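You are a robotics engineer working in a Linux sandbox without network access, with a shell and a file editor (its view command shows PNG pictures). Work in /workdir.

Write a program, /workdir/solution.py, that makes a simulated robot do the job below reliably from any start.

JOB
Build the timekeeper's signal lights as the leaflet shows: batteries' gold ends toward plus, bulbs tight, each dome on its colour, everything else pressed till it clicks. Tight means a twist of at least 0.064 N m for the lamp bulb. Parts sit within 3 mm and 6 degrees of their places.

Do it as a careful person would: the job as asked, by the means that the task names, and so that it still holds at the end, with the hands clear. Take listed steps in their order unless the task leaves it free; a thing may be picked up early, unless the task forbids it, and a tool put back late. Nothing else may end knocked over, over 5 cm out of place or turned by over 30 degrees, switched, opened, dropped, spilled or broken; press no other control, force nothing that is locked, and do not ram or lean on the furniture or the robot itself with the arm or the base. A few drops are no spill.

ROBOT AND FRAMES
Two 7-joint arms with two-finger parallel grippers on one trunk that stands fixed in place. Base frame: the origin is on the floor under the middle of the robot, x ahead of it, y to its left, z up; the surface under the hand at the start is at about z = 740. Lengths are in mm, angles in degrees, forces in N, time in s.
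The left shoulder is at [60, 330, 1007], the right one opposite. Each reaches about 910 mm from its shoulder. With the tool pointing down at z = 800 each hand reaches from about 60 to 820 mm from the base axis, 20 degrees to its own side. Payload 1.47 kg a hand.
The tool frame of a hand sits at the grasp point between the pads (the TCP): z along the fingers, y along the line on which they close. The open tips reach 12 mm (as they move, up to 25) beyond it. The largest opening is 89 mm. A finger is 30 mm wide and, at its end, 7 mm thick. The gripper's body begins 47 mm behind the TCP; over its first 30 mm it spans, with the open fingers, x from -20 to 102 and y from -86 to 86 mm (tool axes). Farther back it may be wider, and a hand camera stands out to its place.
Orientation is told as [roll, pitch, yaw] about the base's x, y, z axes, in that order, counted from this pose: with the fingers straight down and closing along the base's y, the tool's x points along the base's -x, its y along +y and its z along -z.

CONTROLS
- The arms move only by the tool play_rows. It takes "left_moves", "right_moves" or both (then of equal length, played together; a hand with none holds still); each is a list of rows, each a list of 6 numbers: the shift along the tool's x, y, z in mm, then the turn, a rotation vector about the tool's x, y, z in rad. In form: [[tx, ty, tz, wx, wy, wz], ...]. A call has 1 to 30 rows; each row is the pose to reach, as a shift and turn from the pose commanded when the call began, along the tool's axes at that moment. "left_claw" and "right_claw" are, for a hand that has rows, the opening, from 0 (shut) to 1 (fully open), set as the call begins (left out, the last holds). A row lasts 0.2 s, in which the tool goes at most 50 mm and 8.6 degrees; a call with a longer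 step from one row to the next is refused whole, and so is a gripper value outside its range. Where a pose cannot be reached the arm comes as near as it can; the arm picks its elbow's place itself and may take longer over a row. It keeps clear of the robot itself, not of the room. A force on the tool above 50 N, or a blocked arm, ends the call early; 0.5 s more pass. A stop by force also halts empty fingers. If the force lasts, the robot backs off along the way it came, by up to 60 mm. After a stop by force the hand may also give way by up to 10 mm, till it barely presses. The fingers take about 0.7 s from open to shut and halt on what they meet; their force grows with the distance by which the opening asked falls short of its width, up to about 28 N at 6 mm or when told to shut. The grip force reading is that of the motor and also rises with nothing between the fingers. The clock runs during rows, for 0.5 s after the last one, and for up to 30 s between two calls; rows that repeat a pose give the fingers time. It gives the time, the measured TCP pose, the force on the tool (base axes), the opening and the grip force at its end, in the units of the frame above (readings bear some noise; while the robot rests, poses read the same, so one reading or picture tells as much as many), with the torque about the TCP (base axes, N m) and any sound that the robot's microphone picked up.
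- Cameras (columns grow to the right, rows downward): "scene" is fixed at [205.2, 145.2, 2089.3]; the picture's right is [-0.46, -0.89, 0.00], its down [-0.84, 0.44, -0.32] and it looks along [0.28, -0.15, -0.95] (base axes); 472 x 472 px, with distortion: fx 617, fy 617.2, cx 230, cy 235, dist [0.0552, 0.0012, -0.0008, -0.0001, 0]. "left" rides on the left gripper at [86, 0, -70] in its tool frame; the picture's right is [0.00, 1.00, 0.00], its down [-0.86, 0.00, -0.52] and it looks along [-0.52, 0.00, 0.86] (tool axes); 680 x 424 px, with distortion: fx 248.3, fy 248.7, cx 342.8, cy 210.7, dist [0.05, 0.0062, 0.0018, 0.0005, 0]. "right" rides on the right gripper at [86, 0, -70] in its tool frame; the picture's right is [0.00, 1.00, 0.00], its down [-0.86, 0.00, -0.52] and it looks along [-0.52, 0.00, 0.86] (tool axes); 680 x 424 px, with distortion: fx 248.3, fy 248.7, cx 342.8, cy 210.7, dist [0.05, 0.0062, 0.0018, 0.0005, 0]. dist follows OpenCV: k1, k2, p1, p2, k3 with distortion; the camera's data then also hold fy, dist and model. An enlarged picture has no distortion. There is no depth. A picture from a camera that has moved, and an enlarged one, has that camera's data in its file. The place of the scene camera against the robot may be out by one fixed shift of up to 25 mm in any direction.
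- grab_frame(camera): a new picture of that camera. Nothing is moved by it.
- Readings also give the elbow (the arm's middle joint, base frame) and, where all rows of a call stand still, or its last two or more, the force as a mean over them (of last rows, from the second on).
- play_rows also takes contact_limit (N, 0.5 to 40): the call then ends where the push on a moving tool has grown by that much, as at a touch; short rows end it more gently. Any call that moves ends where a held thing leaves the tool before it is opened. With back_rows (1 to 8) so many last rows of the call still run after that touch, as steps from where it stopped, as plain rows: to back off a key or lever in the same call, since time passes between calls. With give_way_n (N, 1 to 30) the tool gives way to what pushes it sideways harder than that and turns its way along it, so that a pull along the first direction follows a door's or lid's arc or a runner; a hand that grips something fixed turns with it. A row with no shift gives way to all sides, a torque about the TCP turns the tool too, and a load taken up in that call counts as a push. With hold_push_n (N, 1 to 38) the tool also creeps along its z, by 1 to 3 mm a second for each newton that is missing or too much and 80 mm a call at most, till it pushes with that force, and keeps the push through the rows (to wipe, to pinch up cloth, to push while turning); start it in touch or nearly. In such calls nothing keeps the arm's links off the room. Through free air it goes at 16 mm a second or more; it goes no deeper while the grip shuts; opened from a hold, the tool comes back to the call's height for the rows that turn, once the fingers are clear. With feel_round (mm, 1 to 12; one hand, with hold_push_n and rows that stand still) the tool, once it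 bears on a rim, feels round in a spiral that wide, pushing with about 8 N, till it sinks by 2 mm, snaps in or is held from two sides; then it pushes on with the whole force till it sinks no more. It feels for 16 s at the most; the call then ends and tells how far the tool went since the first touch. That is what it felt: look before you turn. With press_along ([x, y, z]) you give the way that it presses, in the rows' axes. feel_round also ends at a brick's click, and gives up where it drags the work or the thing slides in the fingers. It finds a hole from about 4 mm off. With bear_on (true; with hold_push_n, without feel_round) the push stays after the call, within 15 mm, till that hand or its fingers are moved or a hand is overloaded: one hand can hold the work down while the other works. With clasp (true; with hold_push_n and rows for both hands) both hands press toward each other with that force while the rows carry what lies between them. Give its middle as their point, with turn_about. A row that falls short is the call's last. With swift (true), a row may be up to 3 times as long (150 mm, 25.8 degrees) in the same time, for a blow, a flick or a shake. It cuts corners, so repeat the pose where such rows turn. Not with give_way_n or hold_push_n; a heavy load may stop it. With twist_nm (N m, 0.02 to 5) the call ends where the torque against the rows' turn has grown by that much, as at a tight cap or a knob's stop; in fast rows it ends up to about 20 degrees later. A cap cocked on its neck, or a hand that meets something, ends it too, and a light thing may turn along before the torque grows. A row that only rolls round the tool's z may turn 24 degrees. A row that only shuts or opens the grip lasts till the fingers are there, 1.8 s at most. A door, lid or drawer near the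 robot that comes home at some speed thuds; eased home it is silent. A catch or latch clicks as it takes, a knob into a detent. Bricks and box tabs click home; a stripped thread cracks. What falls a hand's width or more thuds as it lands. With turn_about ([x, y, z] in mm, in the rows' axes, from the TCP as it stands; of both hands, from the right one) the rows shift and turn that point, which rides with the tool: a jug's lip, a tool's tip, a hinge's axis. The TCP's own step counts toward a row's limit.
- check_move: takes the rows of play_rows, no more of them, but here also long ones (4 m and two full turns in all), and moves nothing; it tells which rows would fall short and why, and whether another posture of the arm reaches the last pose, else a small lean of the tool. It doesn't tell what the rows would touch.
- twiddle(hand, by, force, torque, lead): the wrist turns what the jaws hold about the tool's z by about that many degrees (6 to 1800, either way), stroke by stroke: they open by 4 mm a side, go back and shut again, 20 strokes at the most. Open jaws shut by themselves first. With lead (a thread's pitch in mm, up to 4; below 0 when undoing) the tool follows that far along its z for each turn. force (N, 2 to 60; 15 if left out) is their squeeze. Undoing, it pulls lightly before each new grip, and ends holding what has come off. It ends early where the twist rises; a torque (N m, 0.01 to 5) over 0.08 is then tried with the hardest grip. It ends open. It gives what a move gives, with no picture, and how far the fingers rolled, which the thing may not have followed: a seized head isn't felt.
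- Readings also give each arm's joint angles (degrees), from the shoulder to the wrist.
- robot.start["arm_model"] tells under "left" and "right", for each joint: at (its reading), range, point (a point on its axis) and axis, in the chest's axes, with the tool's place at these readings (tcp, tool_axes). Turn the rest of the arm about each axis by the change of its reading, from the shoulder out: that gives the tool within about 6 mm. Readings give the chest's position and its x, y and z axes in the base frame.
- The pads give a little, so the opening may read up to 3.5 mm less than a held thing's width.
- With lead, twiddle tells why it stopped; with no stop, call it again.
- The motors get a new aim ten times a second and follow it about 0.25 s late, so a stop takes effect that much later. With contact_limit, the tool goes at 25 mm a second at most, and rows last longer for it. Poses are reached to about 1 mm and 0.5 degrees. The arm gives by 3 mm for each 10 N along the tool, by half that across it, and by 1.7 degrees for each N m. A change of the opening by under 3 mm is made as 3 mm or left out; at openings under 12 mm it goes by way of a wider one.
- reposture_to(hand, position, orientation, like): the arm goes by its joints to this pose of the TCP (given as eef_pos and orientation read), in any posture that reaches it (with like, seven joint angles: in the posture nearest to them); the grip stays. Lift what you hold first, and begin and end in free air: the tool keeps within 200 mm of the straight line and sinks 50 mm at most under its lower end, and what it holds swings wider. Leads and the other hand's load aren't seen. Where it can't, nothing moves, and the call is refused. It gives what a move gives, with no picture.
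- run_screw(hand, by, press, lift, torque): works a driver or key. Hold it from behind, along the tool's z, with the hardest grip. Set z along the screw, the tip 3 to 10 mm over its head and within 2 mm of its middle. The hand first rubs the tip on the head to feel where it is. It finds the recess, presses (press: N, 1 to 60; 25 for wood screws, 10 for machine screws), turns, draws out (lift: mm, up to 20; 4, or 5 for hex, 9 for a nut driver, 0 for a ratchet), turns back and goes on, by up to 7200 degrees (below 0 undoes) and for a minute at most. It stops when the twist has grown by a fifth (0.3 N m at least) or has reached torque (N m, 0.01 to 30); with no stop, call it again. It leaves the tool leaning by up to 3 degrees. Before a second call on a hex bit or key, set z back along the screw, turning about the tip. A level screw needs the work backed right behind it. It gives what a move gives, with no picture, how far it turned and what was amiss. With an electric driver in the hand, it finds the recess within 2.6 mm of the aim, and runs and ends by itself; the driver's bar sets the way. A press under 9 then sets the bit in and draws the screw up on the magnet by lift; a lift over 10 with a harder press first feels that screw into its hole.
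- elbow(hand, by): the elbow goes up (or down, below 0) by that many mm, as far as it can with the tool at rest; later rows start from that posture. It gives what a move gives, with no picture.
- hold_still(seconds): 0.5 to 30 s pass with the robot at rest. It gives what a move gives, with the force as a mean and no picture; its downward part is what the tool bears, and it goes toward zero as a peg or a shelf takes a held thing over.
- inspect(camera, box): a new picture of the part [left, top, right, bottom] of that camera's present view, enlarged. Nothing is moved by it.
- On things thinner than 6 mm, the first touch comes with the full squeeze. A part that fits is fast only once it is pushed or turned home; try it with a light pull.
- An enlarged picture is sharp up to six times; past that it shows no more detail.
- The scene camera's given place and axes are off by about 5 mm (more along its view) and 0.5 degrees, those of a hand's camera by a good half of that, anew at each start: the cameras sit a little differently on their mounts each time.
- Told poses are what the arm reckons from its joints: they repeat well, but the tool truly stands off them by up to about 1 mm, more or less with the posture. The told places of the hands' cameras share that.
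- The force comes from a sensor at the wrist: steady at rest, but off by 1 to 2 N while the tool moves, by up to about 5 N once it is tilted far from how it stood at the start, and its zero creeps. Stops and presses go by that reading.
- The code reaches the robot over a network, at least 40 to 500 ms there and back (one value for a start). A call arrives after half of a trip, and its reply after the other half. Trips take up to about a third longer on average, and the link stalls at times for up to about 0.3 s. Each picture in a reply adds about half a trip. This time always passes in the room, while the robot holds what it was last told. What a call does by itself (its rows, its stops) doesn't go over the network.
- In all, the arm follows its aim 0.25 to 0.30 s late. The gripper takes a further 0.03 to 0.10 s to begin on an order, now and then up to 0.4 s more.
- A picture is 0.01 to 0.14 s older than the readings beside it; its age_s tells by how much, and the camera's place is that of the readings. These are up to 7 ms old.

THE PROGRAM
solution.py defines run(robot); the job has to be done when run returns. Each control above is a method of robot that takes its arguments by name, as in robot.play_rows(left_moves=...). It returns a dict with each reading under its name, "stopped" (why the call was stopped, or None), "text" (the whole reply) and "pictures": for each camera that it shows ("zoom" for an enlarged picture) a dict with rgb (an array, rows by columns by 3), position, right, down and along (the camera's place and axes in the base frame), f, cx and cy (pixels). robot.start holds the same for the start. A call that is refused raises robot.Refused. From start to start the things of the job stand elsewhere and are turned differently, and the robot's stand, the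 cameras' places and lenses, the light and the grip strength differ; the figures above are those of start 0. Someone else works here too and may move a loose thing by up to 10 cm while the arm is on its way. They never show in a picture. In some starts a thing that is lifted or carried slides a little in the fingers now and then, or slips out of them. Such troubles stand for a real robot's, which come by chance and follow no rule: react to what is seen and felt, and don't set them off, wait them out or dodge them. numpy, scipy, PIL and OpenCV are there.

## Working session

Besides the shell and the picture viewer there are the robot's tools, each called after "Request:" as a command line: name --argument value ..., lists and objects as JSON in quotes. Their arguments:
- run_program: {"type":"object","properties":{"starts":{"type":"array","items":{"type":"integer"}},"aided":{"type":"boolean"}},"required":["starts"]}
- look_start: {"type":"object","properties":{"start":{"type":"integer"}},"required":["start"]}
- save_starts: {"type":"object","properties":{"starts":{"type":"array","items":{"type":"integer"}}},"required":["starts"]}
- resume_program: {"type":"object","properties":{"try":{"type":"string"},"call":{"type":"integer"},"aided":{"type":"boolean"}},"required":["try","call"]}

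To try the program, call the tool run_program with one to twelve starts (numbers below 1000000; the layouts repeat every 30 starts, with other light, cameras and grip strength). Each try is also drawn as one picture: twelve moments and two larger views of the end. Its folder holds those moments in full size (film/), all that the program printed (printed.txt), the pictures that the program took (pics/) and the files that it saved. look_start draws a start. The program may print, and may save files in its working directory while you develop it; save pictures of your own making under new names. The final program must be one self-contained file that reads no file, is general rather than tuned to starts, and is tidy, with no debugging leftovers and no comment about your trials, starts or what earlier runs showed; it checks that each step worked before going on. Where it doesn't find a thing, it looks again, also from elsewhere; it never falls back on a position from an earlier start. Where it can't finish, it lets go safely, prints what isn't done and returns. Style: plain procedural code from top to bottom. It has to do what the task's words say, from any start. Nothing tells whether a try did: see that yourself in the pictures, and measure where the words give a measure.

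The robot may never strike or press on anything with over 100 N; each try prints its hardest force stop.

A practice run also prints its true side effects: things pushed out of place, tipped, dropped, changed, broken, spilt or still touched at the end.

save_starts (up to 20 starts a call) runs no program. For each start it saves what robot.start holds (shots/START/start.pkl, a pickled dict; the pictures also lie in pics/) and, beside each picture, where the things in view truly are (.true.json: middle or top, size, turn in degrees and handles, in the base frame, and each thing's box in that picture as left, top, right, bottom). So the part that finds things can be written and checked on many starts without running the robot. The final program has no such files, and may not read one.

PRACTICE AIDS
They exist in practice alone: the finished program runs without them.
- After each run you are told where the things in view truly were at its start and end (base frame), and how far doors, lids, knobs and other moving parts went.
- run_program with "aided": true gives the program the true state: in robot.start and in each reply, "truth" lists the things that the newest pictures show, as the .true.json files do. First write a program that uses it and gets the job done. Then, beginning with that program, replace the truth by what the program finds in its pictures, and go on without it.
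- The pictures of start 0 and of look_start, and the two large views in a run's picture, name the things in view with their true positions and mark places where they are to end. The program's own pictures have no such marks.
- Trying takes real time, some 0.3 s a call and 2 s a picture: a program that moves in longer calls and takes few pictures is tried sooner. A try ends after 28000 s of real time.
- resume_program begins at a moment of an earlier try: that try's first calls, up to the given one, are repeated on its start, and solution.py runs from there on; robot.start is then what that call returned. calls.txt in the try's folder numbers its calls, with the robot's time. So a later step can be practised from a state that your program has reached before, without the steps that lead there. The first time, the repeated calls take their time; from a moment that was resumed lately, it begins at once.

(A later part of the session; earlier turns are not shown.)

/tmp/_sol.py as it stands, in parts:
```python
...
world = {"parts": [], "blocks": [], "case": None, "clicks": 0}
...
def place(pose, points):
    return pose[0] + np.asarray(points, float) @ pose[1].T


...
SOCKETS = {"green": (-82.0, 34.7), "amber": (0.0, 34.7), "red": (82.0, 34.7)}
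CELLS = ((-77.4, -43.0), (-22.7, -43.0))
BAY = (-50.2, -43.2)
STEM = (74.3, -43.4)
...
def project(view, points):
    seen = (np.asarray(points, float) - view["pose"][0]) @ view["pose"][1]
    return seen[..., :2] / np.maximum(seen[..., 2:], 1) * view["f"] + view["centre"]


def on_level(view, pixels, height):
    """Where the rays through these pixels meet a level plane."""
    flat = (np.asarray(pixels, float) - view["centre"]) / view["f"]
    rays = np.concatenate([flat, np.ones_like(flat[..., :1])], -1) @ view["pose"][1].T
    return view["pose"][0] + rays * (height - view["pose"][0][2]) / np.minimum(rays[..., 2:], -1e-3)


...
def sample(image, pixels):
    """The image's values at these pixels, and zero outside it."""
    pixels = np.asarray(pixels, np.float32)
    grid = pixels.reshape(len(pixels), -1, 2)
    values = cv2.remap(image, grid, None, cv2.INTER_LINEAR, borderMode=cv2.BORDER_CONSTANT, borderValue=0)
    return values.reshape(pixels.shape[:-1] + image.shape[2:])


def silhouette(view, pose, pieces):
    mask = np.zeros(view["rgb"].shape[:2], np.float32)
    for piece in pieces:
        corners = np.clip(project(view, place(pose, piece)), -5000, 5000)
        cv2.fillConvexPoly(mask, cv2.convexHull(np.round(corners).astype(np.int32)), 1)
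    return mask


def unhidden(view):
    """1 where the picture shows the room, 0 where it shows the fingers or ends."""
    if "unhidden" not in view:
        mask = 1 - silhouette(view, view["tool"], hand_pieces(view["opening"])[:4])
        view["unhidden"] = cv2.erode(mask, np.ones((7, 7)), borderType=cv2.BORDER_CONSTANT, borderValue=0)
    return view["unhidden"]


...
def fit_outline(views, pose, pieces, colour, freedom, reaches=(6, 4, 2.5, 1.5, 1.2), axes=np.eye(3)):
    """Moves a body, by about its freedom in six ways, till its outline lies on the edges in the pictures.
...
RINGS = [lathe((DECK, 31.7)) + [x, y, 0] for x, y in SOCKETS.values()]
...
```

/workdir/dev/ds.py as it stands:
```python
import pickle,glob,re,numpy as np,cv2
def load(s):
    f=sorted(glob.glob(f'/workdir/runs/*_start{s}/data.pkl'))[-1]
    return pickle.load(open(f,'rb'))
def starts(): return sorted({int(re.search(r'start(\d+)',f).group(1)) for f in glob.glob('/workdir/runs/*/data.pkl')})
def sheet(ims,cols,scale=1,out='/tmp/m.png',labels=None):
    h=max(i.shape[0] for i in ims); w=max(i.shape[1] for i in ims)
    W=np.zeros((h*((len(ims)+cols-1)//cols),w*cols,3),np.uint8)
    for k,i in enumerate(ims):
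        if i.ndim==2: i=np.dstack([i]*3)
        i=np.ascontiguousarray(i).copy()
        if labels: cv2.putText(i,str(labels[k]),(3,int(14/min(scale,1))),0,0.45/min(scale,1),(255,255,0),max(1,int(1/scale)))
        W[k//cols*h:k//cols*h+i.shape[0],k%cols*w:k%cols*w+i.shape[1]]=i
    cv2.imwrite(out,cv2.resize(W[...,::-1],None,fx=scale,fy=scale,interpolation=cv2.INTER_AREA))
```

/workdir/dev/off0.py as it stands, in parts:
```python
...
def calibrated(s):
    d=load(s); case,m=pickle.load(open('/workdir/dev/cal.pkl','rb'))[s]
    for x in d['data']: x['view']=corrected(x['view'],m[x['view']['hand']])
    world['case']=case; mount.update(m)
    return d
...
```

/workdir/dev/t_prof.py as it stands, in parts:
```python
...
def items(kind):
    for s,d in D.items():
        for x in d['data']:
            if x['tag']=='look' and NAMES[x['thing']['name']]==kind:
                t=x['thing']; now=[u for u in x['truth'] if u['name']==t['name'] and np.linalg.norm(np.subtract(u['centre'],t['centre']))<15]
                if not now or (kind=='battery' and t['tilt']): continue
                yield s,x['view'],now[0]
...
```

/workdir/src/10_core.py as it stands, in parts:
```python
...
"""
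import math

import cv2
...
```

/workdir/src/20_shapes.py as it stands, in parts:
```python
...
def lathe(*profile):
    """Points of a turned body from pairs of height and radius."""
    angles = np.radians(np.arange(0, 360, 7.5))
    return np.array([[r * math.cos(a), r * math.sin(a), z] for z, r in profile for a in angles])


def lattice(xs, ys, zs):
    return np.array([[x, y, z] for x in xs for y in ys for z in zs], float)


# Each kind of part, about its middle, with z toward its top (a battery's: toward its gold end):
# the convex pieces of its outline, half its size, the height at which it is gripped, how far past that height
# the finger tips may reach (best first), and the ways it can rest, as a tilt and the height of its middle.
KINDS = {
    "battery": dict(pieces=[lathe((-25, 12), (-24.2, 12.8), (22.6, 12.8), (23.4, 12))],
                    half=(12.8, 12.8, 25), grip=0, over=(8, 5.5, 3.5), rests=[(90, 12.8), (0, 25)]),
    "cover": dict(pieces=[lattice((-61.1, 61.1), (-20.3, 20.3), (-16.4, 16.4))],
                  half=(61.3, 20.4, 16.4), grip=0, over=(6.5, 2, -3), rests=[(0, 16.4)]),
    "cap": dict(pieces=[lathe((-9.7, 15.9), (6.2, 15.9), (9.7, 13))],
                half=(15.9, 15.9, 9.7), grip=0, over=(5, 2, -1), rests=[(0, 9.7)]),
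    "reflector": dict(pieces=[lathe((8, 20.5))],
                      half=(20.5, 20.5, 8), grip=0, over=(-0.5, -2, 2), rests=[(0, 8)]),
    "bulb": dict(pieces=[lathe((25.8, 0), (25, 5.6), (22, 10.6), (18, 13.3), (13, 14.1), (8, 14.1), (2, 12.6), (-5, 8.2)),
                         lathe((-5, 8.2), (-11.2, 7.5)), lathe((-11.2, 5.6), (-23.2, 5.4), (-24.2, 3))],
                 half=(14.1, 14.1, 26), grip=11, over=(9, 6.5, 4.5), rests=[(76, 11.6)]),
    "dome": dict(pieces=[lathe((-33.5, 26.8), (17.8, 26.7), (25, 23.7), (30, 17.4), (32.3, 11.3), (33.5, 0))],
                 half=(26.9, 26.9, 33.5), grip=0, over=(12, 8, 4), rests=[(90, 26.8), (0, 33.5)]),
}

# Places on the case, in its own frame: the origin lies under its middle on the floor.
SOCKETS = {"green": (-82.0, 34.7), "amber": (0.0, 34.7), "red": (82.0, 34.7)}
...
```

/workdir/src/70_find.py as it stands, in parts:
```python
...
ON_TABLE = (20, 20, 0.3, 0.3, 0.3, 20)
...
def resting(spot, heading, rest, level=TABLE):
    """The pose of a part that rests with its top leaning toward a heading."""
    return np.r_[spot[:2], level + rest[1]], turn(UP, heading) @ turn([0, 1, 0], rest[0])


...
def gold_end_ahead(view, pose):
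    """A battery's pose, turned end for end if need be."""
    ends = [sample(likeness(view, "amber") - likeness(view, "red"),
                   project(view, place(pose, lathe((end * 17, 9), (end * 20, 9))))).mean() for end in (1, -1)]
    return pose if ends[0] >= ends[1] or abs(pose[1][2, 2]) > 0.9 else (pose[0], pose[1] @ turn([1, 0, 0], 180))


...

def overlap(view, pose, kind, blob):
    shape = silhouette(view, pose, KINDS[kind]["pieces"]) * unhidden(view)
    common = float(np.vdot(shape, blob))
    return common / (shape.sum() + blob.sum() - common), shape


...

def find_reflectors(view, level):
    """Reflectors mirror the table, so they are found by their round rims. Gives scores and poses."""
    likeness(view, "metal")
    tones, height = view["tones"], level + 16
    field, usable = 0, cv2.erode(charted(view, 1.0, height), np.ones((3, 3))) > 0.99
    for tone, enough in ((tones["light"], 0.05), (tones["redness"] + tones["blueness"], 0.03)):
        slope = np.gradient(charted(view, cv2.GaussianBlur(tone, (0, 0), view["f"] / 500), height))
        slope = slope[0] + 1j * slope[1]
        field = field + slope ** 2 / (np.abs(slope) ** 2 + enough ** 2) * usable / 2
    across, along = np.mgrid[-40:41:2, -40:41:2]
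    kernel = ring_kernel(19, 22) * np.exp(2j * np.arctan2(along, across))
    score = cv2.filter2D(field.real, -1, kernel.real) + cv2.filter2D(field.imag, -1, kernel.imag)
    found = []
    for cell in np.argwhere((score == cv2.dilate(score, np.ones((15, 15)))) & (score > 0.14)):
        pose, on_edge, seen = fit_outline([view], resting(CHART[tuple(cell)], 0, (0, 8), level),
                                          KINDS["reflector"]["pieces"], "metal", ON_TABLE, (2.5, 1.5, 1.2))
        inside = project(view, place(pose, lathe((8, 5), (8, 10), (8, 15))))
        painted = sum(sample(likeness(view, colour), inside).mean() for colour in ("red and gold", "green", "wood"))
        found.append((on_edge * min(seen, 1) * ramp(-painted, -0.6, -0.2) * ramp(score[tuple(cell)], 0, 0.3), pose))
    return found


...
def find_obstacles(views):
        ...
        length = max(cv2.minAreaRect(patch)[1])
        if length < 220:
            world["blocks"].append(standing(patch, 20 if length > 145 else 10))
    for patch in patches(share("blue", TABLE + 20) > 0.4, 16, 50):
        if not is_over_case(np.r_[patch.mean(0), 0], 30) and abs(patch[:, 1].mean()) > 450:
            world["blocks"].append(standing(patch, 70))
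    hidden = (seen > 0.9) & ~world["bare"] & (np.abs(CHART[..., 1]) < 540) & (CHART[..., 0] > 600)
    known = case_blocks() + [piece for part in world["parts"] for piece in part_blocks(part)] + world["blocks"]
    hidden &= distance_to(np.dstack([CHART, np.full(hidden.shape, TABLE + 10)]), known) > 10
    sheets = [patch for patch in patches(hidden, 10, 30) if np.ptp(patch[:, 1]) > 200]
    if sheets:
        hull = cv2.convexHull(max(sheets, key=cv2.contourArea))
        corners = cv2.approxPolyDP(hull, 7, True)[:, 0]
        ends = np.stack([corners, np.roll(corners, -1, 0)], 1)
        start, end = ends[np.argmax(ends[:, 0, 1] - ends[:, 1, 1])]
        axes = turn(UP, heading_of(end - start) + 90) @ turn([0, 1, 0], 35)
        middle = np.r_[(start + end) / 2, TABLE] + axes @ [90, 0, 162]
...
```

View /tmp/a.png

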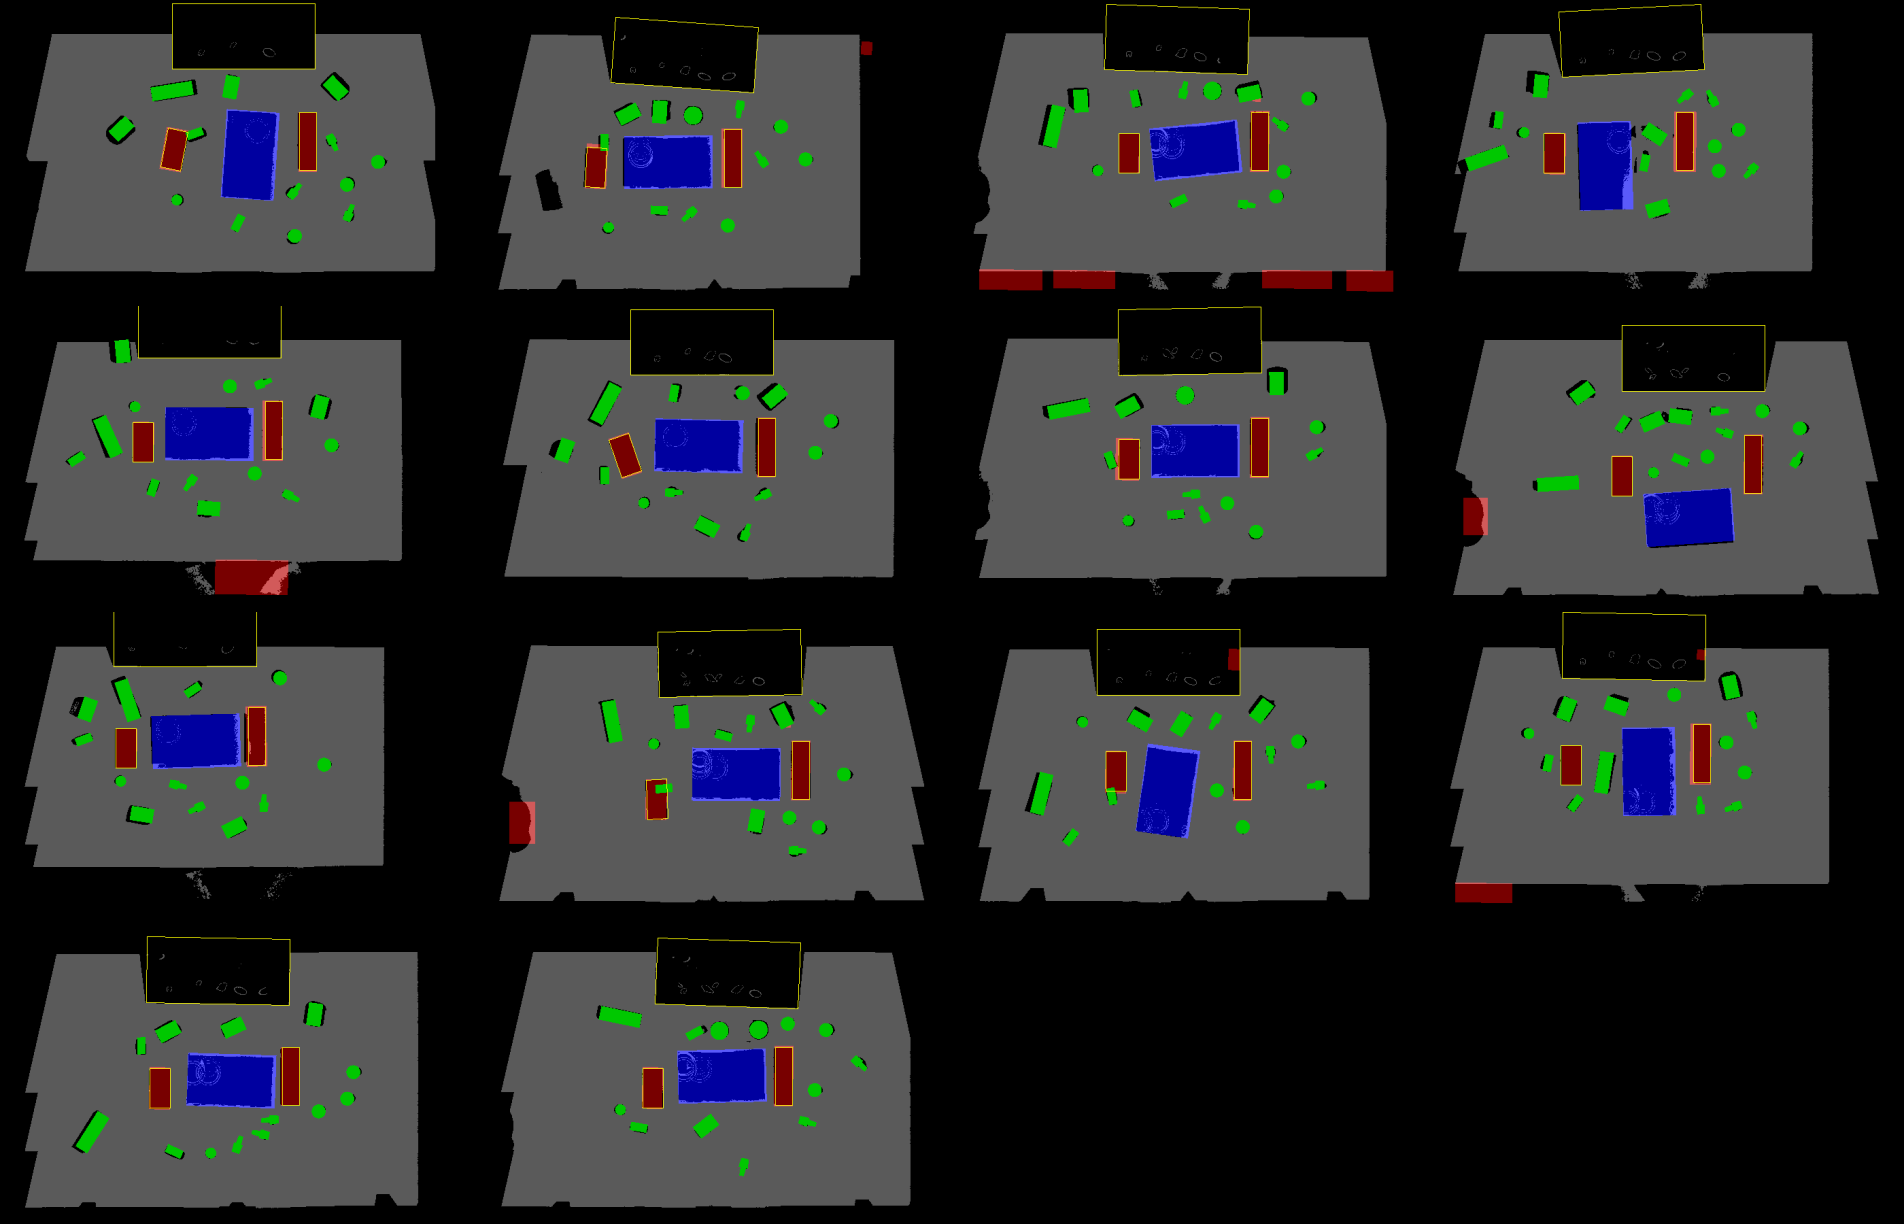

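```bash
cd /workdir; python3 - <<'EOF'
s=open('src/20_shapes.py').read()
a=s.index('# Each kind of part'); b=s.index('# Places on the case')
s=s[:a]+'''# Each kind of part, about its middle, with z toward its top (a battery's: toward its gold end):
# the outlines by which it shows (each made of convex pieces), half its size, the height at which it is gripped,
# how far past that the finger tips may reach (best first), and how it can rest (a tilt and its middle's height).
KINDS = {
    "battery": dict(outlines=[[lathe((-25, 12), (-24.2, 12.8), (22.6, 12.8), (23.4, 12))]],
                    half=(12.8, 12.8, 25), grip=0, over=(8, 5.5, 3.5), rests=[(90, 12.8), (0, 25)]),
    "cover": dict(outlines=[[lattice((-61.1, 61.1), (-20.3, 20.3), heights)] for heights in ((-16.4, 16.4), [16.4])],
                  half=(61.3, 20.4, 16.4), grip=0, over=(6.5, 2, -3), rests=[(0, 16.4)]),
    "cap": dict(outlines=[[lathe((-9.7, 15.9), (6.2, 15.9), (9.7, 13))]],
                half=(15.9, 15.9, 9.7), grip=0, over=(5, 2, -1), rests=[(0, 9.7)]),
    "reflector": dict(outlines=[[lathe((8, 20.5))]],
                      half=(20.5, 20.5, 8), grip=0, over=(-0.5, -2, 2), rests=[(0, 8)]),
    "bulb": dict(outlines=[[lathe((25.8, 0), (25, 5.6), (22, 10.6), (18, 13.3), (13, 14.1), (8, 14.1), (2, 12.6), (-5, 8.2)),
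                            lathe((-5, 8.2), (-11.2, 7.5)), lathe((-11.2, 5.6), (-23.2, 5.4), (-24.2, 3))]],
                 half=(14.1, 14.1, 26), grip=11, over=(9, 6.5, 4.5), rests=[(76, 11.6)]),
    "dome": dict(outlines=[[lathe((-33.5, 26.8), (17.8, 26.7), (25, 23.7), (30, 17.4), (32.3, 11.3), (33.5, 0))]],
                 half=(26.9, 26.9, 33.5), grip=0, over=(12, 8, 4), rests=[(90, 26.8), (0, 33.5)]),
}

'''+s[b:]
open('src/20_shapes.py','w').write(s)
s=open('src/70_find.py').read()
a=s.index('def overlap'); b=s.index('def find_reflectors')
s=s[:a]+'''def overlap(view, pose, pieces, blob):
    shape = silhouette(view, pose, pieces) * unhidden(view)
    common = float(np.vdot(shape, blob))
    return common / (shape.sum() + blob.sum() - common)


def middle_of(mask):
    moments = cv2.moments(mask)
    return np.array([moments["m10"], moments["m01"]]) / max(moments["m00"], 1)


def explain_blob(view, blob, kind, colour, level):
    """The resting part that best accounts for a patch: its score and its pose."""
    best, middle = (0.0, None), middle_of(blob)
    for pieces, rest in itertools.product(KINDS[kind]["outlines"], KINDS[kind]["rests"]):
        spot, guesses = on_level(view, middle, level + rest[1]), []
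        if not 0.4 < silhouette(view, resting(spot, 0, rest, level), pieces).sum() / blob.sum() < 2.2:
            continue
        for heading in range(0, 360 if rest[0] else 180 if kind == "cover" else 1, 12):
            p, R = resting(spot, heading, rest, level)
            p += spot - on_level(view, middle_of(silhouette(view, (p, R), pieces) * unhidden(view)), spot[2])
            guesses.append((overlap(view, (p, R), pieces, blob), heading, (p, R)))
        for share, _, pose in sorted(guesses, reverse=True)[:3]:
            if share > 0.5:
                pose, on_edge, seen = fit_outline([view], pose, pieces, colour, ON_TABLE)
                score = on_edge * overlap(view, pose, pieces, blob) * min(seen / 0.75, 1)
                if score > best[0]:
                    best = score, gold_end_ahead(view, pose) if kind == "battery" else pose
    return best


'''+s[b:]
s=s.replace('KINDS["reflector"]["pieces"]','KINDS["reflector"]["outlines"][0]').replace('KINDS[kind]["pieces"]','KINDS[kind]["outlines"][0]')
s=s.replace("TABLE + 10)]), known) > 10","TABLE + 15)]), known) > 10")
open('src/70_find.py','w').write(s)
s=open('src/10_core.py').read().replace('import math\n','import itertools\nimport math\n'); open('src/10_core.py','w').write(s)
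EOF
cd dev; python3 t_find.py
```

```text
1 15 worst 2.1 t 1.7 0.7 ['weak bulb ang37 0.73/0.54', 'weak dome ang0 0.69/0.47', 'FALSE cover [ 325. -579.] 0.55/0.30', 'FALSE cover [ 647. -579.] 0.45/0.20']
2 13 worst 3.4 t 4.5 1.0 []
3 15 worst 3.7 t 4.0 1.0 ['FALSE cover [ 603. -574.] 0.45/0.20', 'FALSE cover [ 433. -574.] 0.44/0.19']
8 13 worst 1.9 t 4.1 0.9 ['weak bulb ang38 0.68/0.81']
9 13 worst 2.7 t 4.2 0.9 ['weak bulb ang37 0.72/0.86']
11 13 worst 5.2 t 1.9 0.6 ['weak bulb ang0 0.70/0.49', 'weak bulb ang0 0.63/0.39', 'weak battery ang157 0.60/0.36']
16 15 worst 2.5 t 4.2 0.9 ['FALSE cover [ 450. -576.] 0.44/0.19', 'FALSE cover [ 611. -575.] 0.43/0.19']
18 13 worst 2.0 t 4.2 0.9 []
21 13 worst 3.4 t 4.4 0.9 ['weak battery ang0 0.68/0.46']
22 13 worst 4.6 t 3.9 0.9 ['weak battery ang14 0.78/1.19']
28 13 worst 3.2 t 4.2 1.0 []
29 13 worst 3.1 t 4.1 0.9 []
34 13 worst 3.4 t 4.0 0.9 ['weak bulb ang37 0.68/1.38']
44 16 worst 3.0 t 4.0 0.9 ['weak bulb ang36 0.69/0.87', 'FALSE cover [ 281. -574.] 0.57/0.32', 'FALSE cover [ 615. -574.] 0.47/0.22', 'FALSE cover [ 441. -575.] 0.45/0.21']
```

View /tmp/a.png

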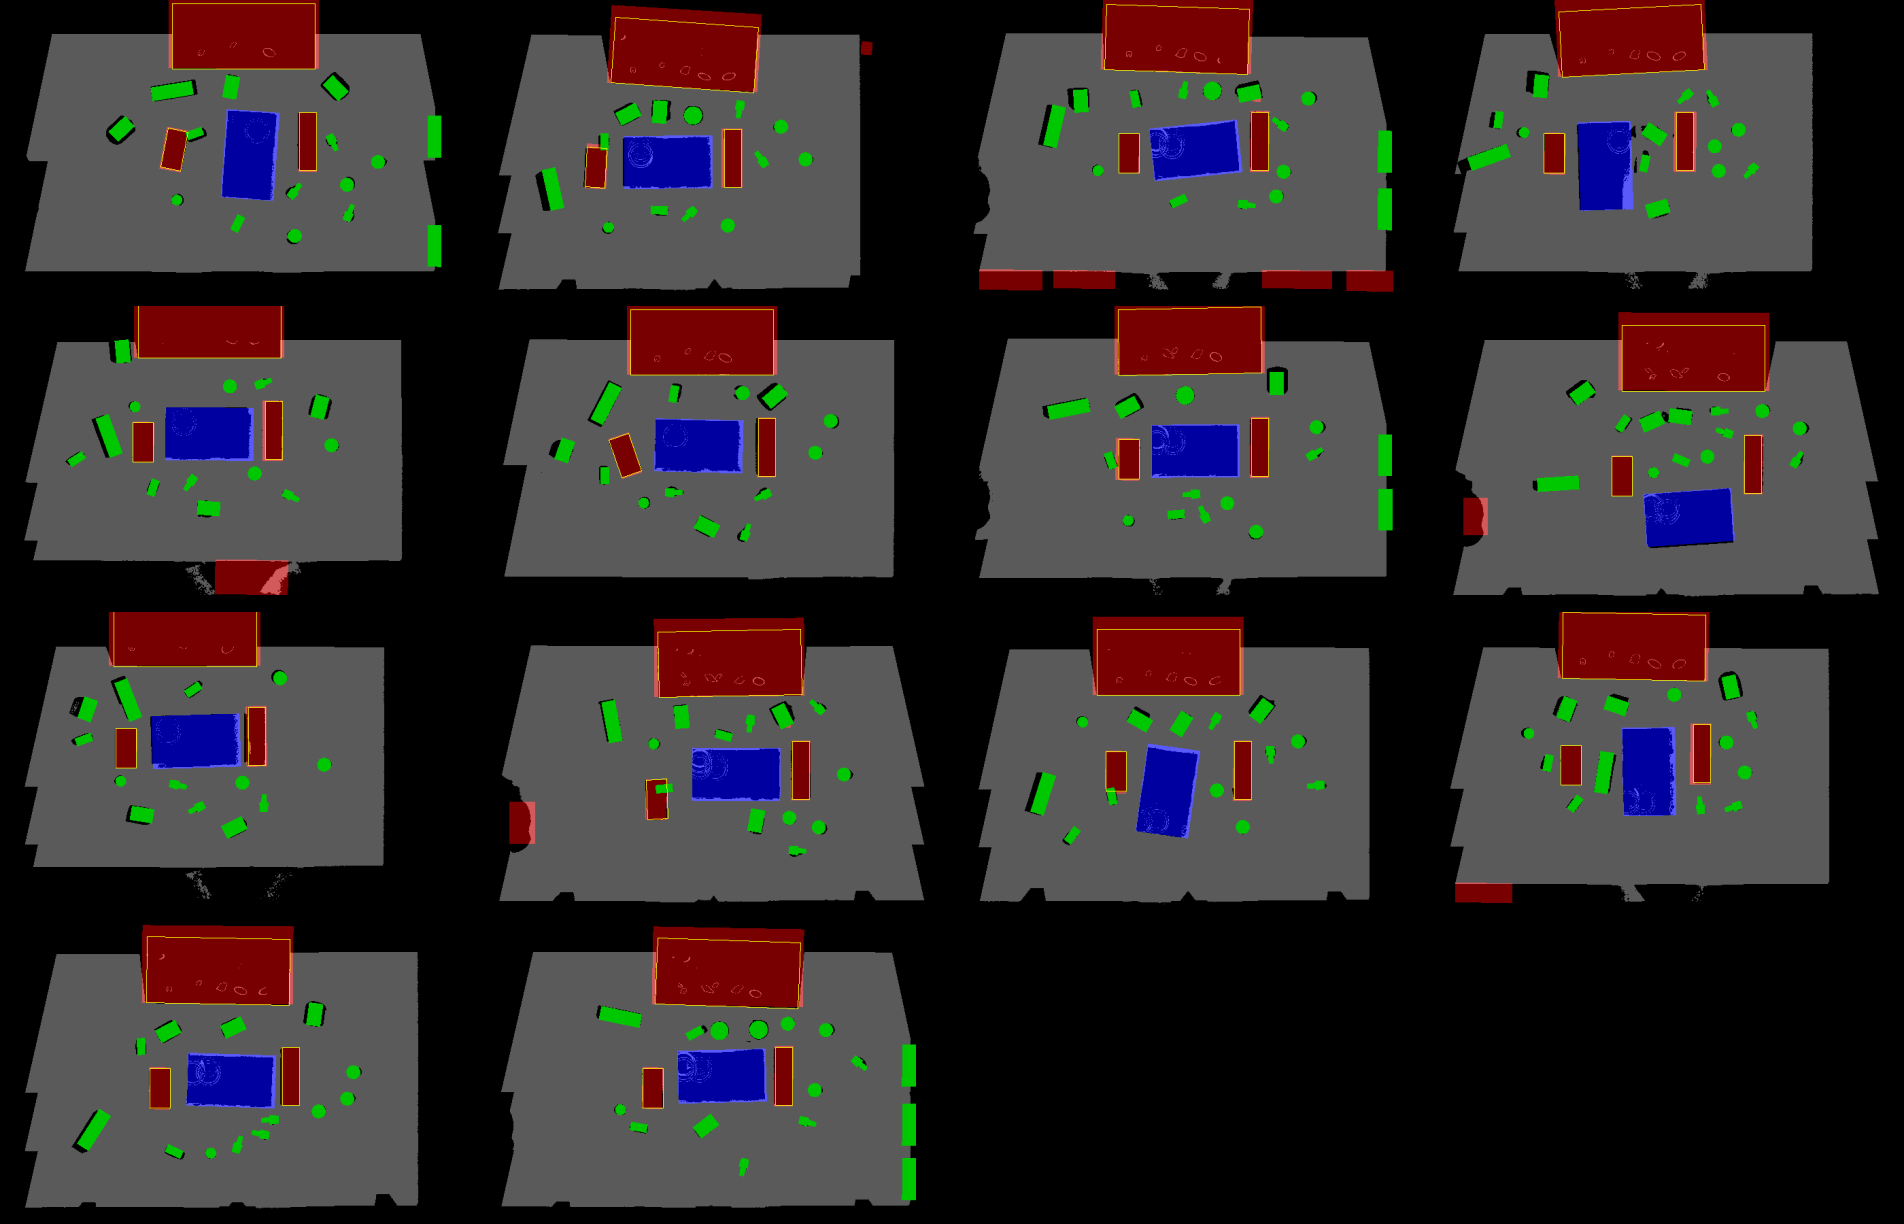

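```bash
cd /workdir/dev; cat > t1.py <<'EOF'
exec(open('/workdir/dev/off0.py').read())
G=np.stack(np.meshgrid(np.arange(-135,135,.2),np.arange(85,-85,-.2)),-1)
acc={z:[0,0] for z in(778,779.5,794,798)}
for s in starts():
    d=calibrated(s)
    for x in d['data']:
        if x['tag']!='cal': continue
        v=x['view']; p,sc,vis=fit_outline([v],world['case'],RINGS,'ring',(20,20,3,.001,.001,5))
        for z in acc:
            px=project(v,place(p,np.dstack([G,np.full(G.shape[:2],z)]))); w=sample(unhidden(v),px)
            im=sample(v['rgb'].astype(np.float32),px); acc[z][0]=acc[z][0]+im*w[...,None]; acc[z][1]=acc[z][1]+w
M={z:(a/np.maximum(w,1e-3)[...,None]).astype(np.uint8) for z,(a,w) in acc.items()}
U=lambda x,y:(int(round((x+135)/.2*16)),int(round((85-y)/.2*16)))
for z,im in M.items():
    for x,y in list(SOCKETS.values()): cv2.circle(im,U(x,y),int(10.3/.2*16),(255,0,0),1,16,4)
    for r in(5,11): cv2.circle(im,U(*STEM),int(r/.2*16),(255,0,0),1,16,4)
    for x,y in CELLS: cv2.rectangle(im,U(x-25,y-12.8),U(x+25,y+12.8),(255,0,0),1,16,4); cv2.drawMarker(im,tuple(np.array(U(x,y))//16),(255,0,0))
    cv2.rectangle(im,U(BAY[0]-61.3,BAY[1]-20.4),U(BAY[0]+61.3,BAY[1]+20.4),(255,255,0),1,16,4); cv2.rectangle(im,U(-130,-78),U(130,78),(255,255,0),1,16,4)
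cv2.imwrite('/tmp/a.png',np.vstack([M[778],M[794][480:800],M[798][150:350]])[...,::-1])
pickle.dump(M,open('/tmp/M.pkl','wb'))
EOF
python3 t1.py
```

```text
(no output)
```

View /tmp/a.png

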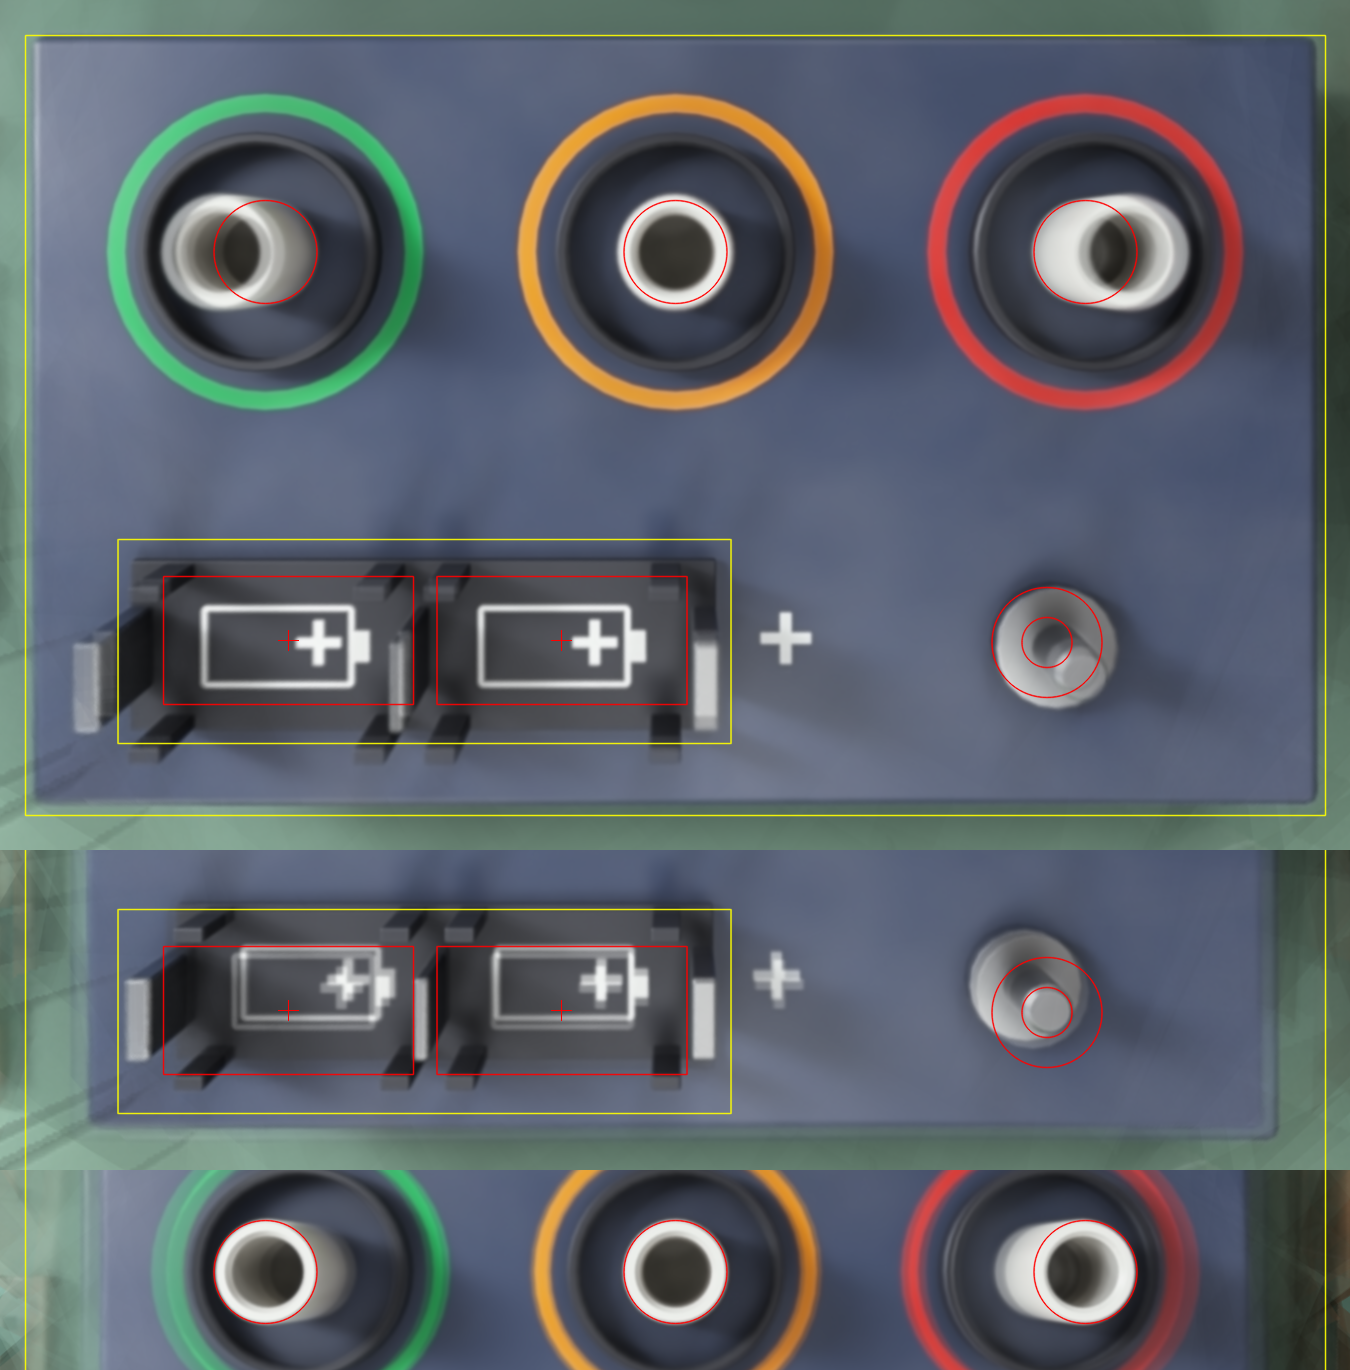

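```bash
cd /workdir; ls runs; grep -h -i -B1 -A6 "twiddle\|rolled" runs/0*/printed.txt | cut -c1-420 | head -50; echo ....; grep -h -i "heard\|stopped\|felt\|feel" runs/0*/printed.txt | cut -c1-330 | sort | uniq | awk 'NR%3==0' | head -24; sed -n 1,200p dev/base.py | grep -n "hold_push\|twiddle" 
```

```text
003_start0
004_start0
005_start0
006_start0
007_start0
008_start0
009_start0
010_start0
011_start0
012_start0
013_start0
014_start1
014_start11
015_start16
015_start18
015_start2
015_start21
015_start22
015_start28
015_start29
015_start3
015_start34
015_start44
015_start8
015_start9
go [ 616. -135.  833.] right -> [616.1, -135.0, 832.4] [0.1, 0.0, 180.0] F [0.1, -0.2, -0.2] [0.01, 0.01, 0.0] op 40.5 0.0 [] t 301.1 0.6
tw right -> [615.6, -135.1, 828.1] [0.6, 0.5, 69.7] F [0.1, -0.2, -0.3] [0.02, 0.02, 0.0] op 41.1 0.0 ['fingers rolled: 659.0', 'strokes: 6', 'stopped: the twist at the wrist rose to the torque asked for'] t 348.7 65.9
, -135.1, 828.1]
right_orientation: [0.6, 0.5, 69.7]
right_ft_force: [0.1, -0.2, -0.3]
right_mean force: [-0.05, -0.28, -0.39]
right_ft_torque: [0.02, 0.02, 0.0]
right_opening: 41.1
--
chest axes: [[1.0, 0.0, 0.0], [0.0, 1.0, 0.0], [0.0, 0.0, 1.0]]
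fingers rolled: 659.0
strokes: 6
stopped: the twist at the wrist rose to the torque asked for
   TRUTH lamp bulb [616.0, -135.0, 809.0] -151.0 0 case [583.0, -53.0, 769.0] -91.0
....
go [ 602.9 -140.6  828.8] right -> [602.7, -140.3, 838.2] [0.3, 61.0, -159.8] F [0.0, -0.1, -0.1] [0.0, 0.09, 0.05] op 27.5 28.0 ['stopped in row 9 (right hand): the force on the tool changed by as much as was asked; the '] t 290.7 3.2
go [ 616.1 -135.8  835. ] right -> [616.3, -134.9, 825.1] [-0.2, 0.3, 179.8] F [-0.4, -0.1, -0.2] [-0.01, -0.01, 0.0] op 53.7 27.5 ['stopped in row 5 (right hand): the force on the tool changed by as much as was asked; the '] t 433.6 4.2
go [ 617.2 -135.1  877.4] right -> [608.3, -137.8, 848.1] [0.8, -1.9, -179.9] F [0.0, -0.7, -0.8] [0.09, 0.02, 0.0] op 33.3 0.0 ['stopped in row 3 (right hand): the held thing left the tool; the commanded pose is now the'] t 263.9 1.8
go [540.2 -30.7 807. ] left -> [540.1, -29.9, 818.0] [0.0, 0.0, 89.4] F [-0.6, -0.3, -0.1] [0.1, -0.03, 0.01] op 25.5 28.0 q [ 30.  35.   9.  94.  -6.  51. -50.] stopped in row 8 (left hand): the force on the tool changed by as much as was asked; the commanded pose now lies on the row's line, as far along as the tool got ["stopp
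go [617.1 -53.8 838.5] right -> [613.2, -58.0, 818.2] [0.0, -0.6, 179.5] F [0.1, -0.3, 0.5] [0.03, 0.03, 0.0] op 33.7 0.1 ['stopped in row 1 (right hand): the held thing left the tool; the commanded pose is now the'] t 237.4 3.6
go [618.   28.1 807.7] left -> [618.6, 28.0, 811.3] [-0.2, -0.2, 89.7] F [-0.4, -0.6, 0.4] [0.06, -0.07, 0.01] op 40.8 28.2 ['stopped in row 11 (left hand): the force on the tool changed by as much as was asked; the '] t 147.8 4.0
push 16 right -> [613.3, -135.6, 808.4] [-0.7, 1.4, 178.7] F [0.2, -0.1, 0.0] [0.0, -0.01, 0.0] op 39.4 25.9 ['the right tool went since the first touch: [-3.0, -0.2, -1.2]', 'stopped in row 2 (right hand): it sank and bears again, or is held from two sides; the com'] t 312.1 28.5
push 16 right -> [617.2, -53.8, 809.3] [-0.4, 1.3, -179.4] F [0.0, -0.2, 0.0] [0.04, -0.01, 0.0] op 39.4 27.5 ['the right tool went since the first touch: [-0.7, -0.4, -1.1]', 'stopped in row 2 (right hand): it sank and bears again, or is held from two sides; the com'] t 282.0 26.3
push 25 left -> [538.2, -127.2, 809.5] [0.0, -0.1, 89.6] F [-0.1, -0.6, 1.0] [0.09, -0.02, 0.01] op 32.0 27.6 ['the left tool went since the first touch: [-1.2, 1.4, -12.8]', 'heard: snap', 'stopped in row 2 (left hand): it sank and bears again, or is held from two sides; the comm'] t 125.3 9.4
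repo [ 616.1 -135.8  930. ] right -> [616.1, -135.2, 930.3] [0.2, 0.1, -179.7] F [0.2, 0.0, -0.2] [0.0, 0.02, 0.0] op 66.0 0.0 ['heard: thud'] t 415.4 5.9
{'stopped': None, 'text': 'right hand would fall short: row 1 (row 1: joint 7 at its end (1 is at the shoulder); short by 154.0 mm and 0.0 degrees; another posture of the arm reaches the last pose)', 'right hand would fall short': 'row 1 (row 1: joint 7 at its end (1 is at the shoulder); short by 154.0 mm and 0.0 degrees; anothe
136:    r=note(G['robot'].play_rows(**{h+'_moves':[[0]*6]*n},hold_push_n=f,**kw))
```

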